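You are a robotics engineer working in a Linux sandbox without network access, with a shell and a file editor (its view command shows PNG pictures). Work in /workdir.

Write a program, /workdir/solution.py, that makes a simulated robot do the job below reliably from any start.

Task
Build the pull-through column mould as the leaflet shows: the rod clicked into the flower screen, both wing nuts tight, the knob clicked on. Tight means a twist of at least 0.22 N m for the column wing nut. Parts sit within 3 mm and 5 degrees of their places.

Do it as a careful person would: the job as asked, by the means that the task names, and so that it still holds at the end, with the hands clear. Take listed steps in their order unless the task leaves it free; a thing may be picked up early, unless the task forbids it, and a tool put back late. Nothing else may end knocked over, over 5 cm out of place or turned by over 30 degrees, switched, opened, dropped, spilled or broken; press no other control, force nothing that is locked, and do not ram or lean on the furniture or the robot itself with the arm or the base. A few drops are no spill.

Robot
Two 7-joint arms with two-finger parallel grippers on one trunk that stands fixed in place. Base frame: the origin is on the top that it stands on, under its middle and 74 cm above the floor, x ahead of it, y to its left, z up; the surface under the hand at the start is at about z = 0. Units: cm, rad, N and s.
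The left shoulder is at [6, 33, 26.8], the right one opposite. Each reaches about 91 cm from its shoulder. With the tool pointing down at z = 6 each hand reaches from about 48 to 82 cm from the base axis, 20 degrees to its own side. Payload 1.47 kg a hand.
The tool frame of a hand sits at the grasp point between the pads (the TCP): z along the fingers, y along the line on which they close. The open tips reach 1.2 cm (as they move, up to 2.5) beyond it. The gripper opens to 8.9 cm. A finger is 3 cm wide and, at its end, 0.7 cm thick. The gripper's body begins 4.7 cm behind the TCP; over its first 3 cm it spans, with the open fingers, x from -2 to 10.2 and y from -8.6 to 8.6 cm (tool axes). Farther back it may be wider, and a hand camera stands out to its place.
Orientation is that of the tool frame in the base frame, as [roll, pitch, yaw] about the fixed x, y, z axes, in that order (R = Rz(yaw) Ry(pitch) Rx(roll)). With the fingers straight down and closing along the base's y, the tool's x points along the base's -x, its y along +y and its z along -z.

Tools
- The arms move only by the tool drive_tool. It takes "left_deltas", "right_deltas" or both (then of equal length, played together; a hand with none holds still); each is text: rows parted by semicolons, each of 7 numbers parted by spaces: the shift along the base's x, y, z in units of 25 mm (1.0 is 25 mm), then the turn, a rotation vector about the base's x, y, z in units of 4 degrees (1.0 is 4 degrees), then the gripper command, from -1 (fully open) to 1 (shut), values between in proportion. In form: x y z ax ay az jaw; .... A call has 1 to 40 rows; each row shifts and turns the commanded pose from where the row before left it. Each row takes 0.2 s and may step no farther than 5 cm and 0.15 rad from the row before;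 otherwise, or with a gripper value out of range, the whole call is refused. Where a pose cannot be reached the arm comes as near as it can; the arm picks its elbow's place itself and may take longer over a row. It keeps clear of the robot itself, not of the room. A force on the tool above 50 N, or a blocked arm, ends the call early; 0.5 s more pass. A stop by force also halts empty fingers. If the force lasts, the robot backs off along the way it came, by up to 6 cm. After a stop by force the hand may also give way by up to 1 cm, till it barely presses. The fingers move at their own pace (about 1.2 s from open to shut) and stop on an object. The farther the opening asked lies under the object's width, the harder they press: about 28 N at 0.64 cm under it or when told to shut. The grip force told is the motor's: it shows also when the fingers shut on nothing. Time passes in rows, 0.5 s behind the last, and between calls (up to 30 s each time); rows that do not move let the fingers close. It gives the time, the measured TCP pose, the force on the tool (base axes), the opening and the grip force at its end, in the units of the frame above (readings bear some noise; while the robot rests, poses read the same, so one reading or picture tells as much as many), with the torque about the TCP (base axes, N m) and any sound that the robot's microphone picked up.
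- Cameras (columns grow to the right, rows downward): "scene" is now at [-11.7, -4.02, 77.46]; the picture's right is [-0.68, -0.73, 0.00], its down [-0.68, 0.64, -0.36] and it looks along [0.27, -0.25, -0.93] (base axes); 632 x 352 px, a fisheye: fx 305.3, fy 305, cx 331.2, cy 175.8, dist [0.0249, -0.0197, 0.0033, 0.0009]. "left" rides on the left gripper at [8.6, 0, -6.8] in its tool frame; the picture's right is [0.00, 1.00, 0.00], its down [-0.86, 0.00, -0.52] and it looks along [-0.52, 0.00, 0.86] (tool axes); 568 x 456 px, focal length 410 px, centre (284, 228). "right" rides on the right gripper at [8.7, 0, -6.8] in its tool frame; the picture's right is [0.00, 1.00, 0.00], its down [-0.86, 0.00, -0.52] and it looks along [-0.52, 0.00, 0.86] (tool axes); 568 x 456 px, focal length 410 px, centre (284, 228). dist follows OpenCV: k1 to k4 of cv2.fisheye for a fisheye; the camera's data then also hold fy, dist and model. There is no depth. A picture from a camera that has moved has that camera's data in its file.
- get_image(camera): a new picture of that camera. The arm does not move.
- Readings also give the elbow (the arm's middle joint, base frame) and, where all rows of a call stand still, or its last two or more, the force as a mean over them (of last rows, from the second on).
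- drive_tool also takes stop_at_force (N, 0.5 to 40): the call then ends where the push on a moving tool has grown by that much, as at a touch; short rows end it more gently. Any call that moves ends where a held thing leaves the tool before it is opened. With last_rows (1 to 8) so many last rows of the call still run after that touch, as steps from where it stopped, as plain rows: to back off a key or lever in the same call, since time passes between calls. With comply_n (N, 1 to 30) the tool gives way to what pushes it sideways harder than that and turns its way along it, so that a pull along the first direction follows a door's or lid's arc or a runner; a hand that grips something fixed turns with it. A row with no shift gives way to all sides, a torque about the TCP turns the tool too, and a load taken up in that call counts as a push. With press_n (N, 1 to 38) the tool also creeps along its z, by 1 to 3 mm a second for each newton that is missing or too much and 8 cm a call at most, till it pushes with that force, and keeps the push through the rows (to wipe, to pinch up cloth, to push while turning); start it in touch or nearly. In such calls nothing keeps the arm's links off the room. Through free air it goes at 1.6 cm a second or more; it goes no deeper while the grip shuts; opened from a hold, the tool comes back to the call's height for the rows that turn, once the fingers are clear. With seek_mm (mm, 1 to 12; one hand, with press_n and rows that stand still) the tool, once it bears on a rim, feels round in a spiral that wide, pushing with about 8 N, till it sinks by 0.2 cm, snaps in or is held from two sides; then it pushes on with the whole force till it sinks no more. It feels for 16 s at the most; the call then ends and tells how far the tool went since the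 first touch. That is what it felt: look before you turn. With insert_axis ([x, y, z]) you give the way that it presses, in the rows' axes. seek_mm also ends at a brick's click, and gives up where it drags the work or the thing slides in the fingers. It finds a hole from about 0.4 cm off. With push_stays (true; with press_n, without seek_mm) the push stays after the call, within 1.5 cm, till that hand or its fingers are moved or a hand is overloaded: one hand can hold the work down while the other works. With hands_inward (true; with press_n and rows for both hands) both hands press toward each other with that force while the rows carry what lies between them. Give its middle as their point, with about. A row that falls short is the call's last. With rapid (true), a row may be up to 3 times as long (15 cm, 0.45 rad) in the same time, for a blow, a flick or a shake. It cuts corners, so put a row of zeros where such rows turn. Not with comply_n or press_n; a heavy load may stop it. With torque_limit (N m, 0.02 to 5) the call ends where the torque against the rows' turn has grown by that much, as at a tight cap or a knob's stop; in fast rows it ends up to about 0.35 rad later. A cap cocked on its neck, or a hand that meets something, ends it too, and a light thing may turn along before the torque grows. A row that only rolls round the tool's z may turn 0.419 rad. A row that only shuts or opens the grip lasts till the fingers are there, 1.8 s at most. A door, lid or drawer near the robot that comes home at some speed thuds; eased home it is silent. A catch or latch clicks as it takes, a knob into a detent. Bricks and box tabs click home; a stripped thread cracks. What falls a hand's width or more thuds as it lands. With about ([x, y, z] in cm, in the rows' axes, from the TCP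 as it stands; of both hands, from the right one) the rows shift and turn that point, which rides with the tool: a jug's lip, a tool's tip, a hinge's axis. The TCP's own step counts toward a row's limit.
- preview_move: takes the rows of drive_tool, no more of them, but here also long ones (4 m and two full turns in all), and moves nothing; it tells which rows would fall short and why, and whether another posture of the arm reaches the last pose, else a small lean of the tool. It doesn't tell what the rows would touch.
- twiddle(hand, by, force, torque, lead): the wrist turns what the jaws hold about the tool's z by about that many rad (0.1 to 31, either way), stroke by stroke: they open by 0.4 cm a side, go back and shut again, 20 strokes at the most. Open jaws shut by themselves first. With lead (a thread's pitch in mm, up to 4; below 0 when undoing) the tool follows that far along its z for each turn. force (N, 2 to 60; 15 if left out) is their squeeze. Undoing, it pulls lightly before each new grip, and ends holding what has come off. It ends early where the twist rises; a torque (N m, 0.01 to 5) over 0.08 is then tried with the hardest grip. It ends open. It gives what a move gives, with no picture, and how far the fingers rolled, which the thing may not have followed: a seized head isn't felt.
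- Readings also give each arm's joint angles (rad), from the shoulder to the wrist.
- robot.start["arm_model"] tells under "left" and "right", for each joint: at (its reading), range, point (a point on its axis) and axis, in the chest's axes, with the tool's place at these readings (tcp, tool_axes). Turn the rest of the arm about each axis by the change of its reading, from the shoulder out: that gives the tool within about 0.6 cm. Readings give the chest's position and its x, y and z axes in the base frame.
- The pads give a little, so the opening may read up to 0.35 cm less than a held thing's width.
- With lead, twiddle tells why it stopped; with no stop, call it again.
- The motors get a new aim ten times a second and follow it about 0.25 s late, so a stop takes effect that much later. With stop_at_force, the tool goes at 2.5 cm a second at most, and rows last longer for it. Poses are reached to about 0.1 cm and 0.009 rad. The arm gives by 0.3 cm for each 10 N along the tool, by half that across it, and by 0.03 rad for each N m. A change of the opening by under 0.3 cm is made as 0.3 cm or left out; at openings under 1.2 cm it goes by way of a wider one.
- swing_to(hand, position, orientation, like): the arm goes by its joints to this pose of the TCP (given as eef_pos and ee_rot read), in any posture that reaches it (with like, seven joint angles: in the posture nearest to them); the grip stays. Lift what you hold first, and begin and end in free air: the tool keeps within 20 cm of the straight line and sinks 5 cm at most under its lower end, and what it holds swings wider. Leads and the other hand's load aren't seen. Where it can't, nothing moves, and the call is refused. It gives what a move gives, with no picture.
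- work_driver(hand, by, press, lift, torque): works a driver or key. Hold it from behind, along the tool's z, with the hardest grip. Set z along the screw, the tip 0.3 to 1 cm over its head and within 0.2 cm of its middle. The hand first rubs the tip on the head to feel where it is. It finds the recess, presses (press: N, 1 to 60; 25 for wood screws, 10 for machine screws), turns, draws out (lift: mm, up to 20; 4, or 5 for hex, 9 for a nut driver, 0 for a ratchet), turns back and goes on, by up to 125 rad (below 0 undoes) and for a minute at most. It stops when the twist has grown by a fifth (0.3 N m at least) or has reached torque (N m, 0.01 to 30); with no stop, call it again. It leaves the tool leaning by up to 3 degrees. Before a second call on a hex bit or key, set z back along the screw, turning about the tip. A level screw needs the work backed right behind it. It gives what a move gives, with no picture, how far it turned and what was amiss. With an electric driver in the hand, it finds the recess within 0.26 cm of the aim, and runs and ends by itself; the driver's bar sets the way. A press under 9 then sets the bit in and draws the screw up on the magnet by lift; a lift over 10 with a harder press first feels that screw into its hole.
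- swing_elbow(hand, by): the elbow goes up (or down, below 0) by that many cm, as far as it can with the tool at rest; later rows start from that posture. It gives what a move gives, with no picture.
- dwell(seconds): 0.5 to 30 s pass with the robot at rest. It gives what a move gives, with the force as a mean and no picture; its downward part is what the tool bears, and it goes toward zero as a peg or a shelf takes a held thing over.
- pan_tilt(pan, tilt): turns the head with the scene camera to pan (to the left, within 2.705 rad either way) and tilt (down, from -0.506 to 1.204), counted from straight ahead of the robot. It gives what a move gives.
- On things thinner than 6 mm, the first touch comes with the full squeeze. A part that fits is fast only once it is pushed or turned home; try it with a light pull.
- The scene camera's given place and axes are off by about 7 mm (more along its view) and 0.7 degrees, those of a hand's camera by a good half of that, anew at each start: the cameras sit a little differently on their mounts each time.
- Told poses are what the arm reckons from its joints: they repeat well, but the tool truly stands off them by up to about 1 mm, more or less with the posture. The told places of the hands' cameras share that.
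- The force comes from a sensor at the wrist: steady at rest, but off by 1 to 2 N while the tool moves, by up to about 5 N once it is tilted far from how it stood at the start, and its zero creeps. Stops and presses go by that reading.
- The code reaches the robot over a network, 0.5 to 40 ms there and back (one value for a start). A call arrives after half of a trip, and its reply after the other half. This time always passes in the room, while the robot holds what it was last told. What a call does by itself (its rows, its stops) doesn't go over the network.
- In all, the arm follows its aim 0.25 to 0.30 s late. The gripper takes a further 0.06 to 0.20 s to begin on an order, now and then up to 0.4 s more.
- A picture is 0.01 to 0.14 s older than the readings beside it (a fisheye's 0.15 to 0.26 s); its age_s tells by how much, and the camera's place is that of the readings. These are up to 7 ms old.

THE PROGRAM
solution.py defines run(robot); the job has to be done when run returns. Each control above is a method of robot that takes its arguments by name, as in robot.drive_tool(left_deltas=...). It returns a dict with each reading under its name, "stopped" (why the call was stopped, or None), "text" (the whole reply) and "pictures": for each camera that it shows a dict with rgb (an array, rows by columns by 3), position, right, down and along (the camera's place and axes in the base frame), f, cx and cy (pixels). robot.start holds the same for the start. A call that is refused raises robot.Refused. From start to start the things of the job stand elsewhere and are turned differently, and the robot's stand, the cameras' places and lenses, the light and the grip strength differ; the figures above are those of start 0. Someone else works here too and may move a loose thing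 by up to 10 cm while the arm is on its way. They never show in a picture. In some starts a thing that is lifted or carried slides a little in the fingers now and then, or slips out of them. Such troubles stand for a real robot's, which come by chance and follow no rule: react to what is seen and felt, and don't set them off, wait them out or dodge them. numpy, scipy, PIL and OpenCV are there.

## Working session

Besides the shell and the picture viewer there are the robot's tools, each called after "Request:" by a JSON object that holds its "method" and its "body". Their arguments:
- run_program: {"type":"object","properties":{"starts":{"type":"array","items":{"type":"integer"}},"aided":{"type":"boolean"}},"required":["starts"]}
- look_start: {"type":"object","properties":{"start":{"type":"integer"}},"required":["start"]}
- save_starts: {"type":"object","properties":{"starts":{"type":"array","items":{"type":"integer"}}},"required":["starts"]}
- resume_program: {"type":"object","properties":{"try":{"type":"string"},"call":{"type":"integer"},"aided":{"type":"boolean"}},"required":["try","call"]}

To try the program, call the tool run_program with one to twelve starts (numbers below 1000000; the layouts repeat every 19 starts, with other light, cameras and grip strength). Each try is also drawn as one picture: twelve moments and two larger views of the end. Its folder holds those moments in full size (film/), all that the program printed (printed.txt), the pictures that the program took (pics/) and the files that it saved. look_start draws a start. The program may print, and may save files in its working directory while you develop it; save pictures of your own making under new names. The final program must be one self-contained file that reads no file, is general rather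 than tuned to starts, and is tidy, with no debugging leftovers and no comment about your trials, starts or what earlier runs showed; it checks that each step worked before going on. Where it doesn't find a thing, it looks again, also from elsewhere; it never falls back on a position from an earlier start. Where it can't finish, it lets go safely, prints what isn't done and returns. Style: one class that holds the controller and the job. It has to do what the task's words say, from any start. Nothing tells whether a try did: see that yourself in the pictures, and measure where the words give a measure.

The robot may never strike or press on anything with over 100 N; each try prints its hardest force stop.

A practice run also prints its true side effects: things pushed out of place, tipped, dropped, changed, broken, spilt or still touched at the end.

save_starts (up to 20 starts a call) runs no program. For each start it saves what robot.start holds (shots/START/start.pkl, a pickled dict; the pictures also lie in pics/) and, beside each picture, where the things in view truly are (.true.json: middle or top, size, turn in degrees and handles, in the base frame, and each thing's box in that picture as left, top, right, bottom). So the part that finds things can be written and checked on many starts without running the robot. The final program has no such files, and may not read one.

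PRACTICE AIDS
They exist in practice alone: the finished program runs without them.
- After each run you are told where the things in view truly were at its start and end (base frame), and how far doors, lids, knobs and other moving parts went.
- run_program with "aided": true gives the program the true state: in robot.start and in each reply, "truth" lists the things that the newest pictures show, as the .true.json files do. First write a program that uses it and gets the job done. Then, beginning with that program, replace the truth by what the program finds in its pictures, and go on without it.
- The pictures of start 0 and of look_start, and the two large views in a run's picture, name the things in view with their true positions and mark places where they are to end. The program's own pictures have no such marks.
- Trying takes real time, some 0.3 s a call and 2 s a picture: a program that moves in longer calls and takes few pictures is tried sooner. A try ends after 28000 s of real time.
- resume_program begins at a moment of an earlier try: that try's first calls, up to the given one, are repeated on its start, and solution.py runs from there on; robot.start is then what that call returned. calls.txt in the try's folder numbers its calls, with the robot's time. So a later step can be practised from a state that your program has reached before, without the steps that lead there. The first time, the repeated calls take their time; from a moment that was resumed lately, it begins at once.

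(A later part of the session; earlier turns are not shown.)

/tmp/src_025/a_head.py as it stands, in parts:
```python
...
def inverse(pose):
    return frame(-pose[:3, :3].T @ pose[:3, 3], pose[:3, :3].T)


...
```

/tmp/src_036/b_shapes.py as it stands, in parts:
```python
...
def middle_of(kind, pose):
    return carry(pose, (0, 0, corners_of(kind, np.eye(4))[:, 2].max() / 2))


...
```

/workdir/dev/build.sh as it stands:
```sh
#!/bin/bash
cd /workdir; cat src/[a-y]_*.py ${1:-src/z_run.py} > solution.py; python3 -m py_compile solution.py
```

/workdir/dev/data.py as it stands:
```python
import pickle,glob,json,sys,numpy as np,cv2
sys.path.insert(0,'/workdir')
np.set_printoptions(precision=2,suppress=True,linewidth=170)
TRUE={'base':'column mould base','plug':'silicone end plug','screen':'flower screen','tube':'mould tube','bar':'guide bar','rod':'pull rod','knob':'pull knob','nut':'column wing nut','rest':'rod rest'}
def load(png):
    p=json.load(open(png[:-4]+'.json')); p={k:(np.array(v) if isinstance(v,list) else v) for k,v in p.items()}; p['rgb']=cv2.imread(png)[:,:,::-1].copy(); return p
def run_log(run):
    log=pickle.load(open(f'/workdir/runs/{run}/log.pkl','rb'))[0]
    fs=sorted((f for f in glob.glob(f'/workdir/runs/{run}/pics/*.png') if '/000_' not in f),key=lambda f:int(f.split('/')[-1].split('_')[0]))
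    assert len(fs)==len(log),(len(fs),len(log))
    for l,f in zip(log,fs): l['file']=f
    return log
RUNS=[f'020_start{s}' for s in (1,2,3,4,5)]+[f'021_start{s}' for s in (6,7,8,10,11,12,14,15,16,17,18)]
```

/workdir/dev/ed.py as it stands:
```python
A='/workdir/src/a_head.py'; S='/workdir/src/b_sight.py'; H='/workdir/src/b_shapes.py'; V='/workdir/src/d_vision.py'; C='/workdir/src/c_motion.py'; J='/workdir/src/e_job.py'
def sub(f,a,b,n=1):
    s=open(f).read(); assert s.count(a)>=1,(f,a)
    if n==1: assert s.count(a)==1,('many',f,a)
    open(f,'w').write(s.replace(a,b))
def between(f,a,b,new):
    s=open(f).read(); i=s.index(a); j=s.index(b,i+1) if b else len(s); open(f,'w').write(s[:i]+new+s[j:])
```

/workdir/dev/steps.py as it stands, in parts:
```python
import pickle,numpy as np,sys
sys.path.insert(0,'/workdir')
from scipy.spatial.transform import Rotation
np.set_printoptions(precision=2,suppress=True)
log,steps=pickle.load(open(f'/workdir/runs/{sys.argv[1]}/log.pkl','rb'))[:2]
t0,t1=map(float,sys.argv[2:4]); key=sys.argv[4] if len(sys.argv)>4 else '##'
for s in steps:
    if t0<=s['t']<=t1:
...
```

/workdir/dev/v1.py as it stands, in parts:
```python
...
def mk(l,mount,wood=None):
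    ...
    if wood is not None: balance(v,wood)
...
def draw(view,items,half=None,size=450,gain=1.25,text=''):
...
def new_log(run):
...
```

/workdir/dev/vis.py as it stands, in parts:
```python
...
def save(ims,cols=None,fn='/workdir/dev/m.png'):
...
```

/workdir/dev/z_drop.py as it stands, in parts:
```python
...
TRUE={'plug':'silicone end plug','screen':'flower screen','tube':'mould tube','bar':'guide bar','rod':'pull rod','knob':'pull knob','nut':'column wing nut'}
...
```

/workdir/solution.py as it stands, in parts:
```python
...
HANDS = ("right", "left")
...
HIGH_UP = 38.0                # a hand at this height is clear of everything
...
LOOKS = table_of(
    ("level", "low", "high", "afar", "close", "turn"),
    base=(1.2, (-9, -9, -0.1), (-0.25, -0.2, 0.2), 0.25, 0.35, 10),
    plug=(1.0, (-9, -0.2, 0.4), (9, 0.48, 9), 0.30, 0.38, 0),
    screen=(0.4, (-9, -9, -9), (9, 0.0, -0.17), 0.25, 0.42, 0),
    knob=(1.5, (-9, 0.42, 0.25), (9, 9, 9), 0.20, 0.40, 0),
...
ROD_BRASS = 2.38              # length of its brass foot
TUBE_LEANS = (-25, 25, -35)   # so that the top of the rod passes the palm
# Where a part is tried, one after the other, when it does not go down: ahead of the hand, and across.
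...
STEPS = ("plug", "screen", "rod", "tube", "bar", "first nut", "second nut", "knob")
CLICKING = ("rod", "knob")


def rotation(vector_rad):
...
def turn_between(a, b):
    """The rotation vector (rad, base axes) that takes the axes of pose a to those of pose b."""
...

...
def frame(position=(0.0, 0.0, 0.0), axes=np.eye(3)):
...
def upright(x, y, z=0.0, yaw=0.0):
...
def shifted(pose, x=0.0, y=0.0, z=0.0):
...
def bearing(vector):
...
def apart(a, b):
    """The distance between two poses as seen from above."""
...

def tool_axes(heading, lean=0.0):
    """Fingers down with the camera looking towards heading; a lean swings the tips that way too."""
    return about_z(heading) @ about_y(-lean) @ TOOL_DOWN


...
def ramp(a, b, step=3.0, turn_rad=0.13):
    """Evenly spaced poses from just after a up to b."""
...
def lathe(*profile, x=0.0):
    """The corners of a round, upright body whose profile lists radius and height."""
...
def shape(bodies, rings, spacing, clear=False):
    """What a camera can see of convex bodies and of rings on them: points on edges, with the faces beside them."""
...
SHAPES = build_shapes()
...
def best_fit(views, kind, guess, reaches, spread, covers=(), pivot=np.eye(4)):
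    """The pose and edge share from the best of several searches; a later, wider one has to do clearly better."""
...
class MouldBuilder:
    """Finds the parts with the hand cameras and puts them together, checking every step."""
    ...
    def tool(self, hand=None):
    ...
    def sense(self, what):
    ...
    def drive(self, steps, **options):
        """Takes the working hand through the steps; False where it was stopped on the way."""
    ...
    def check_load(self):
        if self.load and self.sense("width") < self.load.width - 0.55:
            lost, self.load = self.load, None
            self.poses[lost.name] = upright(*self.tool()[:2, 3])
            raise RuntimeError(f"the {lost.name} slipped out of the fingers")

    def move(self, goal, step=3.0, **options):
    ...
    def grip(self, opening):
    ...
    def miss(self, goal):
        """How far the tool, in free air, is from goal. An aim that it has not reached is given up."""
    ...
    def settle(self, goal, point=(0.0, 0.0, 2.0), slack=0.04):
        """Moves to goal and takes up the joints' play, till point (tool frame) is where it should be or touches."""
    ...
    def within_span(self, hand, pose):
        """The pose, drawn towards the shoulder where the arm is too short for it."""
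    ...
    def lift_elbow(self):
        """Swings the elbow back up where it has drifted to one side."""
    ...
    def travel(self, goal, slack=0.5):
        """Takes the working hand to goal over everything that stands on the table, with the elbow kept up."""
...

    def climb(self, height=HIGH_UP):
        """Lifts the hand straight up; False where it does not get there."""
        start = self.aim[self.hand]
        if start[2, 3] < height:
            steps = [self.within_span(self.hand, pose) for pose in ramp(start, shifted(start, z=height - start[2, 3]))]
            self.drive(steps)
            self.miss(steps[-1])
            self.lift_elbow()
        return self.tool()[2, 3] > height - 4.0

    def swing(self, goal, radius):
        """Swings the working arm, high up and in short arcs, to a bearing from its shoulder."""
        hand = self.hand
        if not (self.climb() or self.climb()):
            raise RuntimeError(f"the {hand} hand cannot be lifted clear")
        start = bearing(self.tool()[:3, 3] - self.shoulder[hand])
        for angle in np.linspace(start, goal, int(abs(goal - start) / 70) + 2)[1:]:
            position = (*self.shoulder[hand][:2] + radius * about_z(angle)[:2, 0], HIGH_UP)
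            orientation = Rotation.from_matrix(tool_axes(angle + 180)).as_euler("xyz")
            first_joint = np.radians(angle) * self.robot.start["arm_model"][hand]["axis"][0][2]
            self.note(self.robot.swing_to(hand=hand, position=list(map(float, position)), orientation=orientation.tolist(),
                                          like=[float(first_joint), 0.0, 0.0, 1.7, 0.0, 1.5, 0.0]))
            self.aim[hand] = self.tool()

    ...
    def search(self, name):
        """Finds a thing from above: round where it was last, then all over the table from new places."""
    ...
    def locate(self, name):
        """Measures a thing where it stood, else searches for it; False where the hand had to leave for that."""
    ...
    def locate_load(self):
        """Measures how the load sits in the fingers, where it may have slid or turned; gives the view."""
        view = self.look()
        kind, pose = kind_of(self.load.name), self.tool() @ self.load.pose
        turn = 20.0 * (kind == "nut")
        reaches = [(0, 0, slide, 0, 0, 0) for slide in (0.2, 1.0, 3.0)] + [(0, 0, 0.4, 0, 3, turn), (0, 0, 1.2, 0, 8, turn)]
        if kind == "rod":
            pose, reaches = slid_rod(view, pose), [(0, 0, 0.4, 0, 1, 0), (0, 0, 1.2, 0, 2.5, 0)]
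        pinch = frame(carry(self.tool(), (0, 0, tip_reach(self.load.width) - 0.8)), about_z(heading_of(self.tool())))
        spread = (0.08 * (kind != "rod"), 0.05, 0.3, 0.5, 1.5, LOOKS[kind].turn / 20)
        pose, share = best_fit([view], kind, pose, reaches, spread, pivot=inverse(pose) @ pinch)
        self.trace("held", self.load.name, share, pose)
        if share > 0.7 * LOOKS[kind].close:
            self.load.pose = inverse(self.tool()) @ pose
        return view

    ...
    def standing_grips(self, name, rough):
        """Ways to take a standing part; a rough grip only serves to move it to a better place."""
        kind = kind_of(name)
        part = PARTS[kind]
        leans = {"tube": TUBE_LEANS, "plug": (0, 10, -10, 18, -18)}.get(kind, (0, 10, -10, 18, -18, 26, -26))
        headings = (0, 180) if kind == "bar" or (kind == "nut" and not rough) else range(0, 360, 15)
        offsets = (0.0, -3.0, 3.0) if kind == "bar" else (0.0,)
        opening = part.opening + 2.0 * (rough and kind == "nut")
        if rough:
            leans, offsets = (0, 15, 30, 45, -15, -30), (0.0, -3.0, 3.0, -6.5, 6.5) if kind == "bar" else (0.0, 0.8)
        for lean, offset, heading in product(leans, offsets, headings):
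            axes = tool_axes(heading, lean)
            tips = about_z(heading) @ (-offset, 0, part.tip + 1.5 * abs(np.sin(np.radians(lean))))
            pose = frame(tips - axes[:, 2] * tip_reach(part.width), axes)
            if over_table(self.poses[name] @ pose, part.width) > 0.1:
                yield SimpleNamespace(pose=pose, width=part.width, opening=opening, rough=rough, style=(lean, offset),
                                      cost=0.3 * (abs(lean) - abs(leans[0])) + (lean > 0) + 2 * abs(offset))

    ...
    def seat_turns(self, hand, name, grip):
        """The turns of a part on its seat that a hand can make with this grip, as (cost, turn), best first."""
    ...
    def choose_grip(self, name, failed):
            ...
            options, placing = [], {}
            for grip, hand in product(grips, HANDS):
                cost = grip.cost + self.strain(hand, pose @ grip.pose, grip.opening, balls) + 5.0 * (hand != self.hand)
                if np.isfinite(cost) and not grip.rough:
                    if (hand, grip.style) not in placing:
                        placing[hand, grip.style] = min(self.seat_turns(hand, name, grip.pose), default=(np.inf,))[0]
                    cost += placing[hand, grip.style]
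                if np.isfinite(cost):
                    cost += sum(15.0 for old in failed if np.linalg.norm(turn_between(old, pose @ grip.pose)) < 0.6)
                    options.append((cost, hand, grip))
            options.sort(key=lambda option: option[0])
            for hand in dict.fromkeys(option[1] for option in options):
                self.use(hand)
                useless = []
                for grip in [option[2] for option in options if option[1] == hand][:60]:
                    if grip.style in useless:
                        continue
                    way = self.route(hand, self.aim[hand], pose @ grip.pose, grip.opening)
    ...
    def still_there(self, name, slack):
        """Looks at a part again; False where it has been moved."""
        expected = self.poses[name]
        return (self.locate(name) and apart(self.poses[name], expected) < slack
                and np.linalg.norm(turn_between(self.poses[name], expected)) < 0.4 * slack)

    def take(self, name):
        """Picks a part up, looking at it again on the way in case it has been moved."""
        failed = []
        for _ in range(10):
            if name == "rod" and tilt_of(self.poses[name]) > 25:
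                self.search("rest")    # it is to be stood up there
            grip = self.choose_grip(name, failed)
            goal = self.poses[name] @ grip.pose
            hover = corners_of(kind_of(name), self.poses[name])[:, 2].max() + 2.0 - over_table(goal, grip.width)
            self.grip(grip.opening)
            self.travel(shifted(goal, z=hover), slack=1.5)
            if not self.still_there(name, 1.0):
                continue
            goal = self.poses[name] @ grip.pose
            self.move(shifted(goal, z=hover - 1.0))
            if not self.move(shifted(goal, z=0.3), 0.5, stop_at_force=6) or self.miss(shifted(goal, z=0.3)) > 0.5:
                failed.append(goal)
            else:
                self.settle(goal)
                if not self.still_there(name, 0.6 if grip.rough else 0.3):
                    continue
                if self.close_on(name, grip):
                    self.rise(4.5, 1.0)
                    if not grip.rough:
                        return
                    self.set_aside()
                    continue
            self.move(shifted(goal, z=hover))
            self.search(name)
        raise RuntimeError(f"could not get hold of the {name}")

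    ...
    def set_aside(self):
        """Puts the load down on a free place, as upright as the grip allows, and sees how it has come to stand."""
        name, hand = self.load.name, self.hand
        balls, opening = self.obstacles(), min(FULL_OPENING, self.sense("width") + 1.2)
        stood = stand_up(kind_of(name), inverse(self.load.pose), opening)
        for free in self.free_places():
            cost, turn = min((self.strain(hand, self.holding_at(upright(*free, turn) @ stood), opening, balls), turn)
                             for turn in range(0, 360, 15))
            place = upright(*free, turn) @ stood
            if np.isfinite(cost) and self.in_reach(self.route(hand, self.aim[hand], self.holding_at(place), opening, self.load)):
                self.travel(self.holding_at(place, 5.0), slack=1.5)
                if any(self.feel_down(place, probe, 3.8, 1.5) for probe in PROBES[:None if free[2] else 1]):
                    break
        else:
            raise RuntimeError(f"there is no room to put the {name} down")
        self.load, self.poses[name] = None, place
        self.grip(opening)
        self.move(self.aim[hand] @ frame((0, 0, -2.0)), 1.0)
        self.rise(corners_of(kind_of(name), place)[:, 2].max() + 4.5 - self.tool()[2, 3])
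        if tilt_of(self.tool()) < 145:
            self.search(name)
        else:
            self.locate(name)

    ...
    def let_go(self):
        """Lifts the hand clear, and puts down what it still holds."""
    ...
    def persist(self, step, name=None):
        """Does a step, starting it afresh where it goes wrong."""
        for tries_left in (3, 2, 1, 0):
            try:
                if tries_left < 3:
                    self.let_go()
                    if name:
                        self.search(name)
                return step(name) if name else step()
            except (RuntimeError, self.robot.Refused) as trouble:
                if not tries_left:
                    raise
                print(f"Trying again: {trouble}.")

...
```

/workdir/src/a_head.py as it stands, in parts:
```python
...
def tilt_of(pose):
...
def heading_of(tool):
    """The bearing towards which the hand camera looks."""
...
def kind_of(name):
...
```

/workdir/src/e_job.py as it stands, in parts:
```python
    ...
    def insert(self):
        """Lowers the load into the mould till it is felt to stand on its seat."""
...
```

```bash
cd /workdir/dev; cat > t52.py <<'EOF'
# t52.py RUN kind t... : draws the traced fit of the looks nearest to the times
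from v1 import *
np.set_printoptions(precision=2,suppress=True,linewidth=200)
r,kind=sys.argv[1:3]; ims=[]
log,steps,mount,wood,states=new_log(r)
for t in map(float,sys.argv[3:]):
    l=min((l for l in log if any(x[0] in('check','held','examine') and kind_of(x[1])==kind for x in steps[l['step']].get('trace',[]))),key=lambda l:abs(l['t']-t)); v=mk(l,mount[l['hand']],wood[l['hand']])
    x=[x for x in steps[l['step']]['trace'] if x[0] in('check','held','examine') and kind_of(x[1])==kind][0]
    print(l['t'],x[:3],middle_of(kind,x[3]),tilt_of(x[3]),[(o['centre'],o['yaw'],o['tilt']) for o in l['truth'] if o['name']==TRUE[kind]],l['tool'][:3,3],heading_of(l['tool']))
    ims.append(draw(v,[(kind,x[3],v.covers)],size=400,text=str(l['t'])))
save(ims,3)
EOF
python3 t52.py 037_start44 tube 205 218; python3 steps.py 037_start56 272 428 nut | grep -v "^$" | sed 's/array//g' | awk 'length>0' | grep -E "^[0-9]" | cut -c1-175 | head -70
```

```text
208.7 ('check', 'tube', np.float64(0.2613141475571324)) [24.13  1.74  6.  ] 0.0 [([24.1, 1.6, 6.0], -114.0, 0)] [24.28  2.57 16.63] -120.21190808309692
213.9 ('check', 'tube', np.float64(0.22891689387913106)) [24.21  2.15  6.  ] 0.0 [([24.1, 1.6, 6.0], -114.0, 0)] [24.57  2.55 11.64] -120.16403379322537
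272.1 r [18.71  1.44 19.83] h2 l-12 3.4 [-0.4, -0.2, 0.0]  [('check', 'bar', np.float64(0.8101541930035102), ([[ 1.  , -0.04,  0.  , 15.35],
273.7 r [18.7   1.44 19.83] h2 l-12 3.66 [-0.2, -0.2, 0.0]   [([41.5, -21.1, 1.0], -48.0, 0)]
276.5 r [ 37.85 -13.57  23.01] h-37 l-3 3.66 [-0.3, 0.0, 0.0]   [([41.5, -21.1, 1.0], -48.0, 0)]
278.8 r [ 41.59 -20.95   6.45] h-50 l-0 3.66 [-0.3, -0.4, 0.4]   [([41.5, -21.1, 1.0], -48.0, 0)]
279.6 r [ 41.56 -20.92   6.45] h-50 l0 3.66 [-0.3, -0.2, 0.3]  [('check', 'first nut', np.float64(0.6086689515888791), ([[ -0.66,  -0.75,   0.  ,  41.48],
280.5 r [ 41.48 -21.     5.4 ] h-49 l-0 3.66 [-0.3, -0.2, 0.1]   [([41.5, -21.1, 1.0], -48.0, 0), ([36.1, -24.8, 1.0], -34.0, 0)]
282.1 r [ 41.49 -21.01   3.  ] h-49 l-0 3.66 [-0.1, -0.2, 0.3]   [([41.5, -21.1, 1.0], -48.0, 0), ([36.1, -24.8, 1.0], -34.0, 0)]
282.8 r [ 41.41 -21.02   2.67] h-49 l-0 3.66 [-0.3, -0.2, 0.1]   [([41.5, -21.1, 1.0], -48.0, 0), ([36.1, -24.8, 1.0], -34.0, 0)]
283.6 r [ 41.51 -21.     2.75] h-49 l-0 3.66 [-0.4, -0.3, 0.2]   [([41.5, -21.1, 1.0], -48.0, 0), ([36.1, -24.8, 1.0], -34.0, 0)]
284.3 r [ 41.49 -20.99   2.74] h-49 l-0 3.66 [-0.3, -0.3, 0.2]  [('check', 'first nut', np.float64(0.7788538696390079), ([[ -0.66,  -0.75,   0.  ,  41.47],
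285.9 r [ 41.49 -20.99   2.73] h-49 l-0 1.59 [-0.3, -0.3, 0.1]   [([41.5, -21.0, 1.0], -48.0, 0), ([36.1, -24.8, 1.0], -34.0, 0)]
287.4 r [ 41.51 -21.03   7.23] h-49 l0 1.59 [-0.2, -0.2, -0.4]   [([41.5, -21.1, 5.5], -48.0, 0), ([36.1, -24.8, 1.0], -34.0, 0)]
288.2 r [ 41.51 -21.03   7.2 ] h-49 l-0 1.59 [-0.2, -0.1, -0.2]  [('held', 'first nut', np.float64(0.5211746219165212), ([[ -0.66,  -0.75,  -0.02,  41.53],
290.9 r [30.66 -4.54 13.92] h-93 l-1 0.0 [0.1, -0.3, 0.2] row 11 (right hand): the held thing left the tool  [([32.3, -6.3, 1.0], -74.0, 0), ([36.1, -24.8, 1.0], -34.0, 0)]
292.1 r [30.69 -4.55 13.87] h-93 l-1 2.0 [-0.2, -0.3, -0.2]   [([32.3, -6.3, 1.0], -74.0, 0), ([36.1, -24.8, 1.0], -34.0, 0)]
294.5 r [30.73 -4.59 37.95] h-93 l-1 2.0 [-0.1, -0.1, -0.2]   [([32.3, -6.3, 1.0], -74.0, 0), ([36.1, -24.8, 1.0], -34.0, 0)]
297.0 r [35.96 -9.16 42.54] h-142 l-22 2.0 [-0.1, -0.2, 0.3]   [([32.3, -6.3, 1.0], -74.0, 0), ([36.1, -24.8, 1.0], -34.0, 0)]
298.8 r [35.97 -9.18 42.46] h-142 l-22 8.88 [-0.1, -0.1, -0.2]   [([32.3, -6.3, 1.0], -74.0, 0), ([36.1, -24.8, 1.0], -34.0, 0)]
299.6 r [35.97 -9.18 42.46] h-142 l-22 8.88 [-0.1, -0.2, -0.2]   [([32.3, -6.3, 1.0], -74.0, 0), ([36.1, -24.8, 1.0], -34.0, 0)]
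301.2 r [25.35  0.05 42.45] h-121 l-22 8.88 [0.0, -0.2, -0.3]   [([32.3, -6.3, 1.0], -74.0, 0), ([36.1, -24.8, 1.0], -34.0, 0)]
302.0 r [25.39  0.02 42.45] h-121 l-22 8.88 [0.1, -0.2, -0.3]  [('find', 'first nut', np.float64(0.4638110125325495), ([[-0.26, -0.97,  0.  , 32.22],
304.7 r [25.39  0.02 42.45] h-121 l-22 8.88 [0.1, -0.3, -0.2]   [([32.3, -6.3, 1.0], -74.0, 0), ([36.1, -24.8, 1.0], -34.0, 0)]
308.9 r [31.61 -5.37 42.52] h106 l-2 8.88 [-0.1, -0.4, 0.0]   [([32.3, -6.3, 1.0], -74.0, 0), ([36.1, -24.8, 1.0], -34.0, 0)]
311.4 r [32.22 -6.1  23.98] h91 l0 8.88 [-0.6, 0.2, 0.3]   [([32.3, -6.3, 1.0], -74.0, 0), ([36.1, -24.8, 1.0], -34.0, 0)]
312.2 r [32.21 -6.11 23.99] h91 l0 8.88 [-0.2, -0.3, 0.1]   [([32.3, -6.3, 1.0], -74.0, 0), ([36.1, -24.8, 1.0], -34.0, 0)]
315.6 r [32.24 -6.1  31.01] h-179 l-0 8.88 [-0.1, -0.1, 0.1]   [([32.3, -6.3, 1.0], -74.0, 0)]
316.4 r [32.24 -6.1  31.01] h-179 l-0 8.88 [-0.1, -0.1, 0.1]   [([32.3, -6.3, 1.0], -74.0, 0)]
319.9 r [32.18 -6.12 24.04] h-89 l-0 8.88 [-0.3, -0.2, 0.4]   [([32.3, -6.3, 1.0], -74.0, 0), ([36.1, -24.8, 1.0], -34.0, 0)]
320.6 r [32.19 -6.11 24.03] h-89 l-0 8.88 [-0.2, -0.3, 0.1]   [([32.3, -6.3, 1.0], -74.0, 0), ([36.1, -24.8, 1.0], -34.0, 0)]
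324.5 r [32.21 -6.07 31.01] h1 l0 8.88 [-0.1, -0.3, 0.0]   [([32.3, -6.3, 1.0], -74.0, 0), ([36.1, -24.8, 1.0], -34.0, 0)]
325.2 r [32.21 -6.08 31.01] h1 l0 8.88 [-0.3, -0.3, -0.1]   [([32.3, -6.3, 1.0], -74.0, 0), ([36.1, -24.8, 1.0], -34.0, 0)]
326.0 r [32.21 -6.08 31.01] h1 l0 8.88 [-0.3, -0.3, 0.0]  [('examine', 'first nut', np.float64(0.5822486326380935), ([[ 0.26,  0.97,  0.  , 32.29],
331.5 r [32.21 -6.08 31.01] h1 l0 5.59 [-0.3, -0.3, 0.1]   [([32.3, -6.3, 1.0], -74.0, 0), ([36.1, -24.8, 1.0], -34.0, 0)]
335.7 r [32.35 -6.17 30.99] h-123 l0 5.59 [-0.2, -0.1, 0.0]   [([32.3, -6.3, 1.0], -74.0, 0), ([36.1, -24.8, 1.0], -34.0, 0)]
339.1 r [32.32 -6.15  6.43] h-150 l-0 5.59 [-0.2, -0.1, 0.2]   [([32.3, -6.3, 1.0], -74.0, 0), ([36.1, -24.8, 1.0], -34.0, 0)]
339.8 r [32.3  -6.17  6.45] h-150 l-0 5.59 [-0.3, -0.1, 0.0]  [('check', 'first nut', np.float64(0.5735492533333186), ([[ 0.25,  0.97,  0.  , 32.33],
340.8 r [32.29 -6.26  5.44] h-150 l-0 5.59 [-0.3, -0.2, -0.1]   [([32.3, -6.3, 1.0], -74.0, 0)]
342.3 r [32.35 -6.21  3.03] h-150 l-0 5.59 [-0.3, -0.3, 0.1]   [([32.3, -6.3, 1.0], -74.0, 0)]
343.1 r [32.35 -6.19  2.7 ] h-150 l-0 5.59 [-0.2, -0.1, 0.0]   [([32.3, -6.3, 1.0], -74.0, 0)]
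343.8 r [32.34 -6.2   2.7 ] h-150 l-0 5.59 [-0.2, -0.2, 0.0]  [('check', 'first nut', np.float64(0.5790143913439592), ([[ 0.24,  0.97,  0.  , 32.3 ],
345.9 r [32.34 -6.2   2.7 ] h-150 l-0 3.77 [-0.2, -0.2, 0.4]   [([32.3, -6.3, 1.0], -75.0, 0)]
347.4 r [32.31 -6.22  7.2 ] h-150 l-0 3.77 [-0.2, -0.3, -0.3]   [([32.2, -6.3, 5.5], -75.0, 0)]
349.2 r [36.01  4.04  7.64] h-135 l-0 2.15 [-0.4, -0.3, 0.0] row 5 (right hand): the held thing left the tool;  [([37.3, 6.6, 0.8], 80.0, 90)]
350.1 r [35.98  4.04 10.65] h-135 l-0 0.0 [-0.3, -0.4, -0.1]   [([37.3, 6.6, 0.8], 80.0, 90)]
351.3 r [36.    4.04 10.66] h-135 l-0 2.0 [-0.3, -0.1, -0.1]   [([37.3, 6.6, 0.8], 80.0, 90)]
353.9 r [35.99  3.97 38.02] h-135 l-0 2.0 [0.0, -0.5, -0.2]   [([37.3, 6.6, 0.8], 80.0, 90)]
355.4 r [41.41 -0.33 42.5 ] h-137 l-22 2.0 [-0.2, -0.4, 0.1]   [([37.3, 6.6, 0.8], 80.0, 90)]
357.2 r [41.45 -0.34 42.51] h-137 l-22 8.84 [-0.3, -0.1, -0.1]   [([37.3, 6.6, 0.8], 80.0, 90)]
357.9 r [41.45 -0.35 42.51] h-137 l-22 8.84 [-0.3, -0.2, -0.1]   [([37.3, 6.6, 0.8], 80.0, 90)]
359.6 r [30.54  8.38 42.51] h-121 l-22 8.84 [0.1, -0.1, -0.1]   [([37.3, 6.6, 0.8], 80.0, 90), ([36.1, -24.8, 1.0], -34.0, 0)]
360.4 r [30.56  8.41 42.51] h-121 l-22 8.84 [0.0, -0.3, -0.3]  [('find', 'first nut', np.float64(0.42510637221669967), ([[ 0.12, -0.  ,  0.99, 36.31],
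363.0 r [30.56  8.41 42.51] h-121 l-22 8.84 [0.0, -0.3, -0.2]   [([37.3, 6.6, 0.8], 80.0, 90), ([36.1, -24.8, 1.0], -34.0, 0)]
367.4 r [36.67  6.94 42.56] h111 l-2 8.84 [-0.2, -0.7, 0.5]   [([37.3, 6.6, 0.8], 80.0, 90), ([36.1, -24.8, 1.0], -34.0, 0)]
369.9 r [37.31  6.74 23.94] h97 l-0 8.84 [0.0, -0.3, -0.4]   [([37.3, 6.6, 0.8], 80.0, 90), ([36.1, -24.8, 1.0], -34.0, 0)]
370.7 r [37.31  6.75 23.96] h97 l-0 8.84 [-0.2, -0.3, 0.2]   [([37.3, 6.6, 0.8], 80.0, 90), ([36.1, -24.8, 1.0], -34.0, 0)]
374.1 r [37.3   6.76 31.02] h-173 l0 8.84 [-0.3, -0.2, -0.1]   [([37.3, 6.6, 0.8], 80.0, 90)]
374.9 r [37.31  6.74 31.  ] h-173 l0 8.84 [-0.2, -0.3, -0.1]   [([37.3, 6.6, 0.8], 80.0, 90)]
378.7 r [37.31  6.78 23.97] h-83 l0 8.84 [-0.4, -0.3, -0.2]   [([37.3, 6.6, 0.8], 80.0, 90)]
379.5 r [37.33  6.77 23.99] h-83 l0 8.84 [-0.2, -0.3, 0.1]   [([37.3, 6.6, 0.8], 80.0, 90)]
380.2 r [37.33  6.77 24.  ] h-83 l0 8.84 [-0.2, -0.3, 0.1]   [([37.3, 6.6, 0.8], 80.0, 90)]
384.1 r [37.3   6.8  31.01] h7 l0 8.84 [-0.3, -0.4, -0.1]   [([37.3, 6.6, 0.8], 80.0, 90), ([36.1, -24.8, 1.0], -34.0, 0)]
385.2 r [37.27  6.75 31.  ] h7 l0 8.84 [-0.4, -0.2, -0.2]   [([37.3, 6.6, 0.8], 80.0, 90), ([36.1, -24.8, 1.0], -34.0, 0)]
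385.9 r [37.28  6.73 30.99] h7 l0 8.84 [-0.3, -0.3, -0.1]   [([37.3, 6.6, 0.8], 80.0, 90), ([36.1, -24.8, 1.0], -34.0, 0)]
386.7 r [37.29  6.73 30.99] h7 l0 8.84 [-0.2, -0.5, -0.1]  [('examine', 'first nut', np.float64(0.5246468563494308), ([[-0.16,  0.04,  0.99, 36.36],
392.5 r [37.35  6.77 37.98] h7 l0 8.84 [-0.2, -0.4, 0.0]   [([37.3, 6.6, 0.8], 80.0, 90)]
395.6 r [ 39.21 -14.54  38.  ] h-151 l0 8.84 [0.0, -0.2, 0.2]  [('grip', 'first nut', (-90, 0, np.float64(0.45)), True)] [([37.3, 6.6, 0.8], 80.0, 90)]
397.1 r [ 39.19 -14.53  38.02] h-151 l-0 6.03 [-0.1, -0.2, -0.1]   [([37.3, 6.6, 0.8], 80.0, 90)]
399.8 r [38.88  6.44 27.34] h171 l-0 6.03 [-0.3, -0.1, 0.3]   [([37.3, 6.6, 0.8], 80.0, 90)]
402.0 r [38.9   6.42  6.14] h171 l-0 6.03 [-0.4, -0.1, 0.0]   [([37.3, 6.6, 0.8], 80.0, 90)]
402.8 r [38.9   6.4   6.08] h171 l-0 6.03 [-0.2, -0.3, -0.1]  [('check', 'first nut', np.float64(0.5342641140061573), ([[-0.13,  0.04,  0.99, 36.34],
```

View /workdir/dev/m.png

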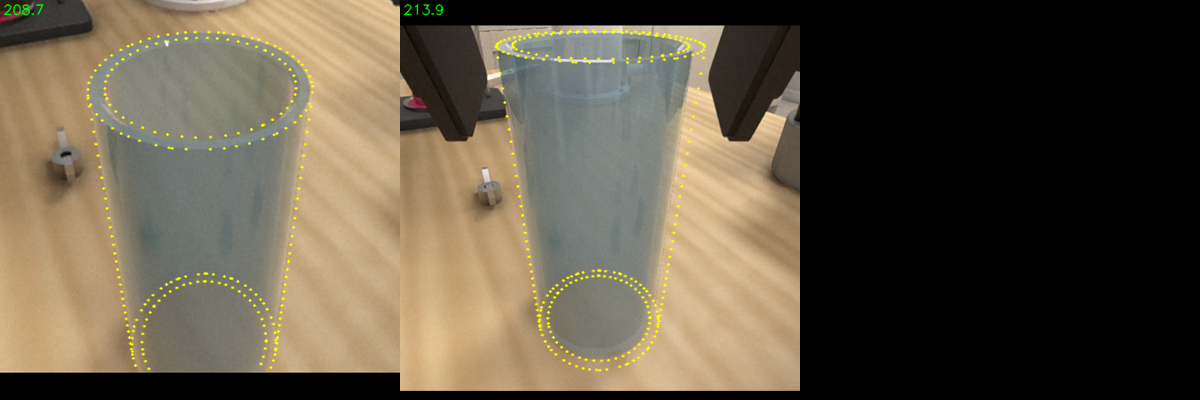

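```bash
cd /workdir/dev; cat > steps.py <<'EOF'
import pickle,numpy as np,sys
sys.path.insert(0,'/workdir')
np.set_printoptions(precision=1,suppress=True)
log,steps=pickle.load(open(f'/workdir/runs/{sys.argv[1]}/log.pkl','rb'))[:2]
t0,t1=map(float,sys.argv[2:4]); key=sys.argv[4] if len(sys.argv)>4 else '##'
last=None
for s in steps:
    if t0<=s['t']<=t1:
        T=s['tool']; hd=np.degrees(np.arctan2(-T[1,0],-T[0,0])); ln=np.degrees(np.arcsin(-T[2,0]))
        tr=[(o['centre'],int(o['yaw']),o['tilt']) for o in s.get('truth') or [] if key in o['name'] and np.linalg.norm(o['centre'][:2]-T[:2,3])<12]
        print(s['t'],s['hand'][0],T[:3,3],f'h{hd:.0f} l{ln:.0f}',s['w'],np.round(s['F']).astype(int) if np.abs(s['F']).max()>1.5 else '',(s['stopped'] or '')[19:90],*[x[0][:2]+(f'{x[2]:.2f}' if len(x)>2 and np.ndim(x[2])==0 else str(x[2:])) for x in s.get('trace',[])],tr if tr!=last else '',np.array(s['q']) if len(sys.argv)>5 else ''); last=tr
EOF
python3 steps.py 037_start56 402 430 nut q
```

```text
402.0 r [38.9  6.4  6.1] h171 l-0 6.03   [([37.3, 6.6, 0.8], 80, 90)] [ 0.7  0.4  0.2  2.1 -0.1  0.7  1.1]
402.8 r [38.9  6.4  6.1] h171 l-0 6.03   ch0.53  [ 0.7  0.4  0.2  2.1 -0.1  0.7  1.1]
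403.6 r [38.9  6.4  5. ] h172 l-0 6.03    [ 0.6  0.4  0.2  2.1 -0.1  0.7  1.1]
405.2 r [38.9  6.4  2.8] h172 l-0 6.03    [ 0.7  0.5  0.2  2.1 -0.2  0.6  1.1]
406.0 r [38.9  6.5  2.5] h172 l-0 6.03    [ 0.7  0.5  0.2  2.1 -0.2  0.6  1.1]
406.7 r [38.9  6.5  2.5] h172 l-0 6.03   ch0.48  [ 0.7  0.5  0.2  2.1 -0.2  0.6  1.1]
408.5 r [38.9  6.5  2.5] h172 l-0 3.77    [ 0.7  0.5  0.2  2.1 -0.2  0.6  1.1]
410.0 r [38.9  6.5  7. ] h172 l-0 3.77   [([37.3, 6.6, 5.3], 80, 90)] [ 0.6  0.4  0.2  2.1 -0.1  0.7  1.1]
414.1 r [35.3  4.8  8.3] h135 l-70 3.77   [([36.1, 4.0, 6.3], 59, 20)] [ 1.4  0.7 -0.   1.7 -0.9  1.6  2.6]
414.9 r [35.2  4.7  8.3] h135 l-70 3.77   [([36.0, 3.9, 6.2], 59, 20)] [ 1.4  0.7 -0.   1.7 -0.9  1.6  2.6]
415.9 r [35.2  4.7  7.1] h135 l-70 3.77   [([36.1, 3.9, 5.0], 59, 20)] [ 1.4  0.8 -0.   1.7 -0.9  1.6  2.6]
416.6 r [35.2  4.7  7.1] h135 l-70 3.77   [([36.0, 3.9, 5.0], 59, 20)] [ 1.4  0.8 -0.   1.7 -0.9  1.6  2.6]
417.4 r [35.2  4.8  7. ] h135 l-70 3.77   [([36.1, 4.0, 5.0], 59, 20)] [ 1.4  0.8 -0.   1.7 -0.9  1.6  2.6]
422.3 r [35.3  4.8  3.2] h135 l-70 3.74  right hand): the force on the tool changed by as much as was asked; the ga-0.03 [([36.1, 4.0, 1.2], 60, 20)] [ 1.4  0.9 -0.   1.7 -0.9  1.5  2.6]
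423.4 r [35.3  4.8  3.2] h135 l-70 4.96   [([35.8, 4.4, 1.0], 62, 0)] [ 1.4  0.9 -0.   1.7 -0.9  1.5  2.6]
424.4 r [33.9  6.1  3.9] h135 l-70 4.96    [ 1.4  0.9 -0.   1.6 -0.9  1.6  2.6]
425.4 r [33.9  6.1  6.9] h135 l-70 4.96    [ 1.4  0.8 -0.   1.7 -0.9  1.6  2.6]
426.8 r [33.9  6.1 15.9] h135 l-70 4.96    [ 1.4  0.6 -0.   1.7 -0.9  1.7  2.5]
427.5 r [33.9  6.1 15.9] h135 l-70 4.96    [ 1.4  0.6 -0.   1.7 -0.9  1.7  2.5]
```

```bash
cd /workdir/dev; cat > t53.py <<'EOF'
# tube checks with two models
from v1 import *
import solution
np.set_printoptions(precision=2,suppress=True,linewidth=200)
old=SHAPES['tube']; new=shape([lathe((2.9, 0), (2.9, 12.0)),lathe((2.5, 0), (2.48, 12.0))], [], 0.3, clear=True)
R=[];E=[]
for n,r in enumerate(sorted(glob.glob('/workdir/runs/02[28]*')+glob.glob('/workdir/runs/037*'))):
    if n%2!=int(sys.argv[1]): continue
    r=r.split('/')[-1]
    try: log,steps,mount,wood,states=new_log(r)
    except Exception: continue
    cnt=0
    for l in log:
        if not any(x[0]=='check' and x[1]=='tube' for x in steps[l['step']].get('trace',[])): continue
        o=[o for o in l['truth'] if o['name']==TRUE['tube']]
        if not o or o[0]['tilt']>1: continue
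        cnt+=1
        if cnt>4: break
        o=o[0]; T=upright(*o['centre'][:2],o['centre'][2]-6); v=mk(l,mount[l['hand']],wood[l['hand']]); row=[np.degrees(np.arcsin(-l['tool'][2,0]))]
        for m in (old,new):
            SHAPES['tube']=m; w=np.array((1.,1,0,0,0,0))
            p,s=best_fit([v],'tube',shifted(T,.15,-.1),[.35*w,w],w/3); row+=[s,apart(p,T),max(best_fit([v],'tube',shifted(T,*d),[.35*w,w],w/3)[1] for d in ((5,0),(0,5),(-5,0),(0,-5)))]
        R.append(row)
        if row[0]>0 or max(row[2],row[5])>.2: print(r,l['t'],np.array(row))
R=np.array(R); R=R[R[:,0]<0]; print(len(R),R.mean(0),R.min(0),R.max(0))
EOF
(python3 t53.py 0 > /tmp/o0 &  python3 t53.py 1 > /tmp/o1; wait); cat /tmp/o0 /tmp/o1
```

```text
44 [-25.03   0.54   0.08   0.1    0.49   0.08   0.12] [-25.61   0.45   0.02   0.03   0.41   0.02   0.06] [-24.41   0.62   0.19   0.19   0.57   0.19   0.2 ]
028_start9 323.3 [24.98  0.31  0.13  0.11  0.29  0.14  0.12]
028_start9 328.6 [24.98  0.28  0.11  0.13  0.26  0.5   0.12]
028_start9 506.6 [15.53  0.37  0.12  0.09  0.34  0.11  0.09]
037_start16 391.7 [13.01  0.38  0.01  0.13  0.34  0.01  0.1 ]
037_start44 208.7 [24.69  0.26  0.15  0.13  0.23  0.15  0.09]
037_start44 213.9 [24.69  0.21  0.05  0.14  0.22  0.62  0.09]
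037_start44 258.4 [24.92  0.27  0.16  0.13  0.24  0.16  0.08]
037_start44 262.9 [24.92  0.19  0.06  0.13  0.2   0.47  0.11]
45 [-24.96   0.56   0.08   0.1    0.51   0.08   0.11] [-25.38   0.48   0.02   0.03   0.43   0.02   0.05] [-24.29   0.65   0.17   0.25   0.58   0.17   0.22]
```

```bash
cd /workdir/dev; cat > t54.py <<'EOF'
# which tube leans can be placed, per layout
from v1 import *
import solution
seen=set()
for r in sorted(glob.glob('/workdir/runs/02[2578]*')+glob.glob('/workdir/runs/037*'))[::-1]:
    n=int(r.split('start')[-1])%19
    if n in seen: continue
    try: states=pickle.load(open(r+'/log.pkl','rb'))[4]; st=pickle.loads([s for s in states if s[1]=='tube'][0][2]); st['columns']
    except Exception: continue
    seen.add(n); m=MouldBuilder.__new__(MouldBuilder); vars(m).update(st)
    solution.TUBE_LEANS=(-15,-20,-25,-35,25); out={}
    for g in m.standing_grips('tube',False):
        for h in HANDS:
            if (h[0],g.style[0]) not in out: o=m.seat_turns(h,'tube',g.pose); out[h[0],g.style[0]]=(round(float(o[0][0])),len(o)) if o else None
    print(n,m.poses['base'][:2,3].round(),round(bearing(m.poses['base'][:3,0])),*[f'{k[0]}{k[1]}:{v[0]}/{v[1]}' for k,v in out.items() if v])
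print(set(range(19))-seen)
EOF
python3 t54.py
```

```text
9 [20. -9.] 79 r-25:9/3 l-25:8/4 r-35:10/1 l-35:10/1 r25:8/5 l25:8/5
18 [15.  1.] 3 r-25:9/3 l-25:9/3 r-35:9/1 l-35:10/1 r25:8/3 l25:8/3
6 [ 26. -33.] 174 l-25:8/1 r-35:9/2 l-35:8/1 r25:8/3 l25:9/1
5 [ 40. -27.] 3 r-25:8/3 l-25:8/1 r-35:9/2 l-35:8/1 r25:8/4 l25:9/1
3 [32. -8.] 168 r-25:8/6 l-25:8/5 r-35:8/1 l-35:8/2 r25:8/6 l25:8/6
2 [32. -9.] 126 r-25:8/6 l-25:8/3 r-35:9/1 l-35:9/2 r25:8/6 l25:8/3
4 [ 13. -15.] 171 r-25:9/6 l-25:8/6 l-35:8/1 r25:8/6 l25:8/6
1 [ 37. -22.] 87 r-25:8/6 l-25:8/3 r-35:10/1 l-35:8/1 r25:8/6 l25:9/2
0 [ 39. -22.] 115 r-25:8/6 l-25:8/3 r-35:10/1 l-35:9/1 r25:8/6
17 [ 44. -34.] 101 r-25:8/6 r-35:8/1 r25:8/6
16 [36. -9.] 2 r-25:8/4 l-25:8/6 r-35:9/2 l-35:8/1 r25:8/6 l25:8/6
11 [30. -7.] -3 r-25:8/5 l-25:8/6 r-35:8/1 l-35:8/1 r25:8/6 l25:8/6
8 [ 34. -27.] 73 r-25:8/6 l-25:8/3 r-35:11/1 l-35:8/1 r25:8/6 l25:9/3
15 [ 38. -19.] 98 r-25:8/6 l-25:8/3 r-35:9/1 l-35:9/1 r25:8/6 l25:9/2
14 [17. -8.] 27 r-25:8/4 l-25:8/6 r-35:9/1 r25:8/6 l25:8/6
13 [34. -7.] -5 r-25:8/5 l-25:8/6 r-35:8/2 l-35:8/1 r25:8/6 l25:8/6
12 [ 37. -27.] 39 r-25:8/4 l-25:8/1 r-35:9/2 l-35:8/1 r25:8/5 l25:9/1
10 [ 33. -34.] 99 r-25:8/6 l-25:8/3 r25:8/6 l25:10/1
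7 [ 40. -20.] 38 r-25:8/3 l-25:8/3 r-35:9/2 l-35:8/1 r25:8/4 l25:8/3
set()
```

```bash
cd /workdir && cat > /tmp/p4.py <<'EOF'
import sys; sys.path.insert(0,'/workdir/dev')
from ed import *
sub(A,'TUBE_LEANS = (-25, 25, -35)   # so that','TUBE_LEANS = (-25, -35, 25)   # so that')
sub(J,'''cost=0.3 * (abs(lean) - abs(leans[0])) + (lean > 0) + 2 * abs(offset))''','''cost=0.3 * abs(lean - leans[0]) + (lean > 0) + 2 * abs(offset))''')
sub(J,'''                    cost += sum(15.0 for old in failed if np.linalg.norm(turn_between(old, pose @ grip.pose)) < 0.6)
''','''                    cost += sum(15.0 for old in failed if alike(old, pose @ grip.pose, 1.5))
''')
sub(J,'''        return (self.locate(name) and apart(self.poses[name], expected) < slack
                and np.linalg.norm(turn_between(self.poses[name], expected)) < 0.4 * slack)
''','''        return self.locate(name) and alike(self.poses[name], expected, slack)
''')
sub(A,'''def tool_axes(''','''def alike(a, b, slack):
    return apart(a, b) < slack and np.linalg.norm(turn_between(a, b)) < 0.4 * slack


def tool_axes(''')
between(J,'''            self.grip(grip.opening)
            self.travel(shifted(goal, z=hover)''','''                self.settle(goal)
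''','''            failed.append(goal)
            self.grip(grip.opening)
            self.travel(shifted(goal, z=hover), slack=1.5)
            if not self.still_there(name, 1.0):
                continue
            goal = self.poses[name] @ grip.pose
            self.move(shifted(goal, z=hover - 1.0))
            if self.move(shifted(goal, z=0.3), 0.5, stop_at_force=6) and self.miss(shifted(goal, z=0.3)) < 0.5:
''')
s=open(J).read().replace('failed','tried').replace('unlike the tried tool poses','unlike the tool poses already tried'); open(J,'w').write(s)
between(C,'    def climb(','    def swing(','''    def climb(self, height=HIGH_UP):
        """Lifts the hand straight up, and points it down where that is not enough; False where it does not get there."""
        for axes in (self.aim[self.hand][:3, :3], tool_axes(heading_of(self.tool()))):
            start = self.aim[self.hand]
            if start[2, 3] < height:
                steps = [self.within_span(self.hand, pose) for pose in ramp(start, frame((*start[:2, 3], height), axes))]
                self.drive(steps)
                self.miss(steps[-1])
                self.lift_elbow()
            if self.tool()[2, 3] > height - 4.0:
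                return True
        return False

''')
sub(C,'if not (self.climb() or self.climb()):','if not self.climb():')
sub(C,'if self.load and self.sense("width") < self.load.width - 0.55:','if self.load and (self.sense("width") < self.load.width - 0.55 or "left the tool" in str(self.reading["stopped"])):')
sub(J,'''        if tilt_of(self.tool()) < 145:
            self.search(name)''','''        if tilt_of(self.tool()) < 145:
            self.climb()
            self.search(name)''')
between(J,'        for tries_left in (3, 2, 1, 0):','                    self.let_go()','''        for attempt in range(ATTEMPTS):
            try:
                if attempt:
''')
sub(J,'if not tries_left:','if attempt == ATTEMPTS - 1:')
sub(A,'CLICKING = ("rod", "knob")\n','CLICKING = ("rod", "knob")\nATTEMPTS = 7                  # at each step\n')
sub(V,'''        if share > 0.7 * LOOKS[kind].close:
            self.load.pose = inverse(self.tool()) @ pose
''','''        if share < 0.7 * LOOKS[kind].close:
            raise RuntimeError(f"the {self.load.name} has swung out of place in the fingers")
        self.load.pose = inverse(self.tool()) @ pose
''')
EOF
python3 /tmp/p4.py; dev/build.sh dev/z_log.py; grep -n "tried" solution.py; sed -n '/def take/,/def close_on/p' solution.py; cp -r src /tmp/src_041
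```

```text
78:# Where a part is tried, one after the other, when it does not go down: ahead of the hand, and across.
1271:    def choose_grip(self, name, tried):
1272:        """Picks the hand and the grip for a part, unlike the tool poses already tried, and brings that hand to work."""
1284:                    cost += sum(15.0 for old in tried if alike(old, pose @ grip.pose, 1.5))
1311:        tried = []
1315:            grip = self.choose_grip(name, tried)
1318:            tried.append(goal)
    def take(self, name):
        """Picks a part up, looking at it again on the way in case it has been moved."""
        tried = []
        for _ in range(10):
            if name == "rod" and tilt_of(self.poses[name]) > 25:
                self.search("rest")    # it is to be stood up there
            grip = self.choose_grip(name, tried)
            goal = self.poses[name] @ grip.pose
            hover = corners_of(kind_of(name), self.poses[name])[:, 2].max() + 2.0 - over_table(goal, grip.width)
            tried.append(goal)
            self.grip(grip.opening)
            self.travel(shifted(goal, z=hover), slack=1.5)
            if not self.still_there(name, 1.0):
                continue
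            goal = self.poses[name] @ grip.pose
            self.move(shifted(goal, z=hover - 1.0))
            if self.move(shifted(goal, z=0.3), 0.5, stop_at_force=6) and self.miss(shifted(goal, z=0.3)) < 0.5:
                self.settle(goal)
                if not self.still_there(name, 0.6 if grip.rough else 0.3):
                    continue
                if self.close_on(name, grip):
                    self.rise(4.5, 1.0)
                    if not grip.rough:
                        return
                    self.set_aside()
                    continue
            self.move(shifted(goal, z=hover))
            self.search(name)
        raise RuntimeError(f"could not get hold of the {name}")

    def close_on(self, name, grip):
```

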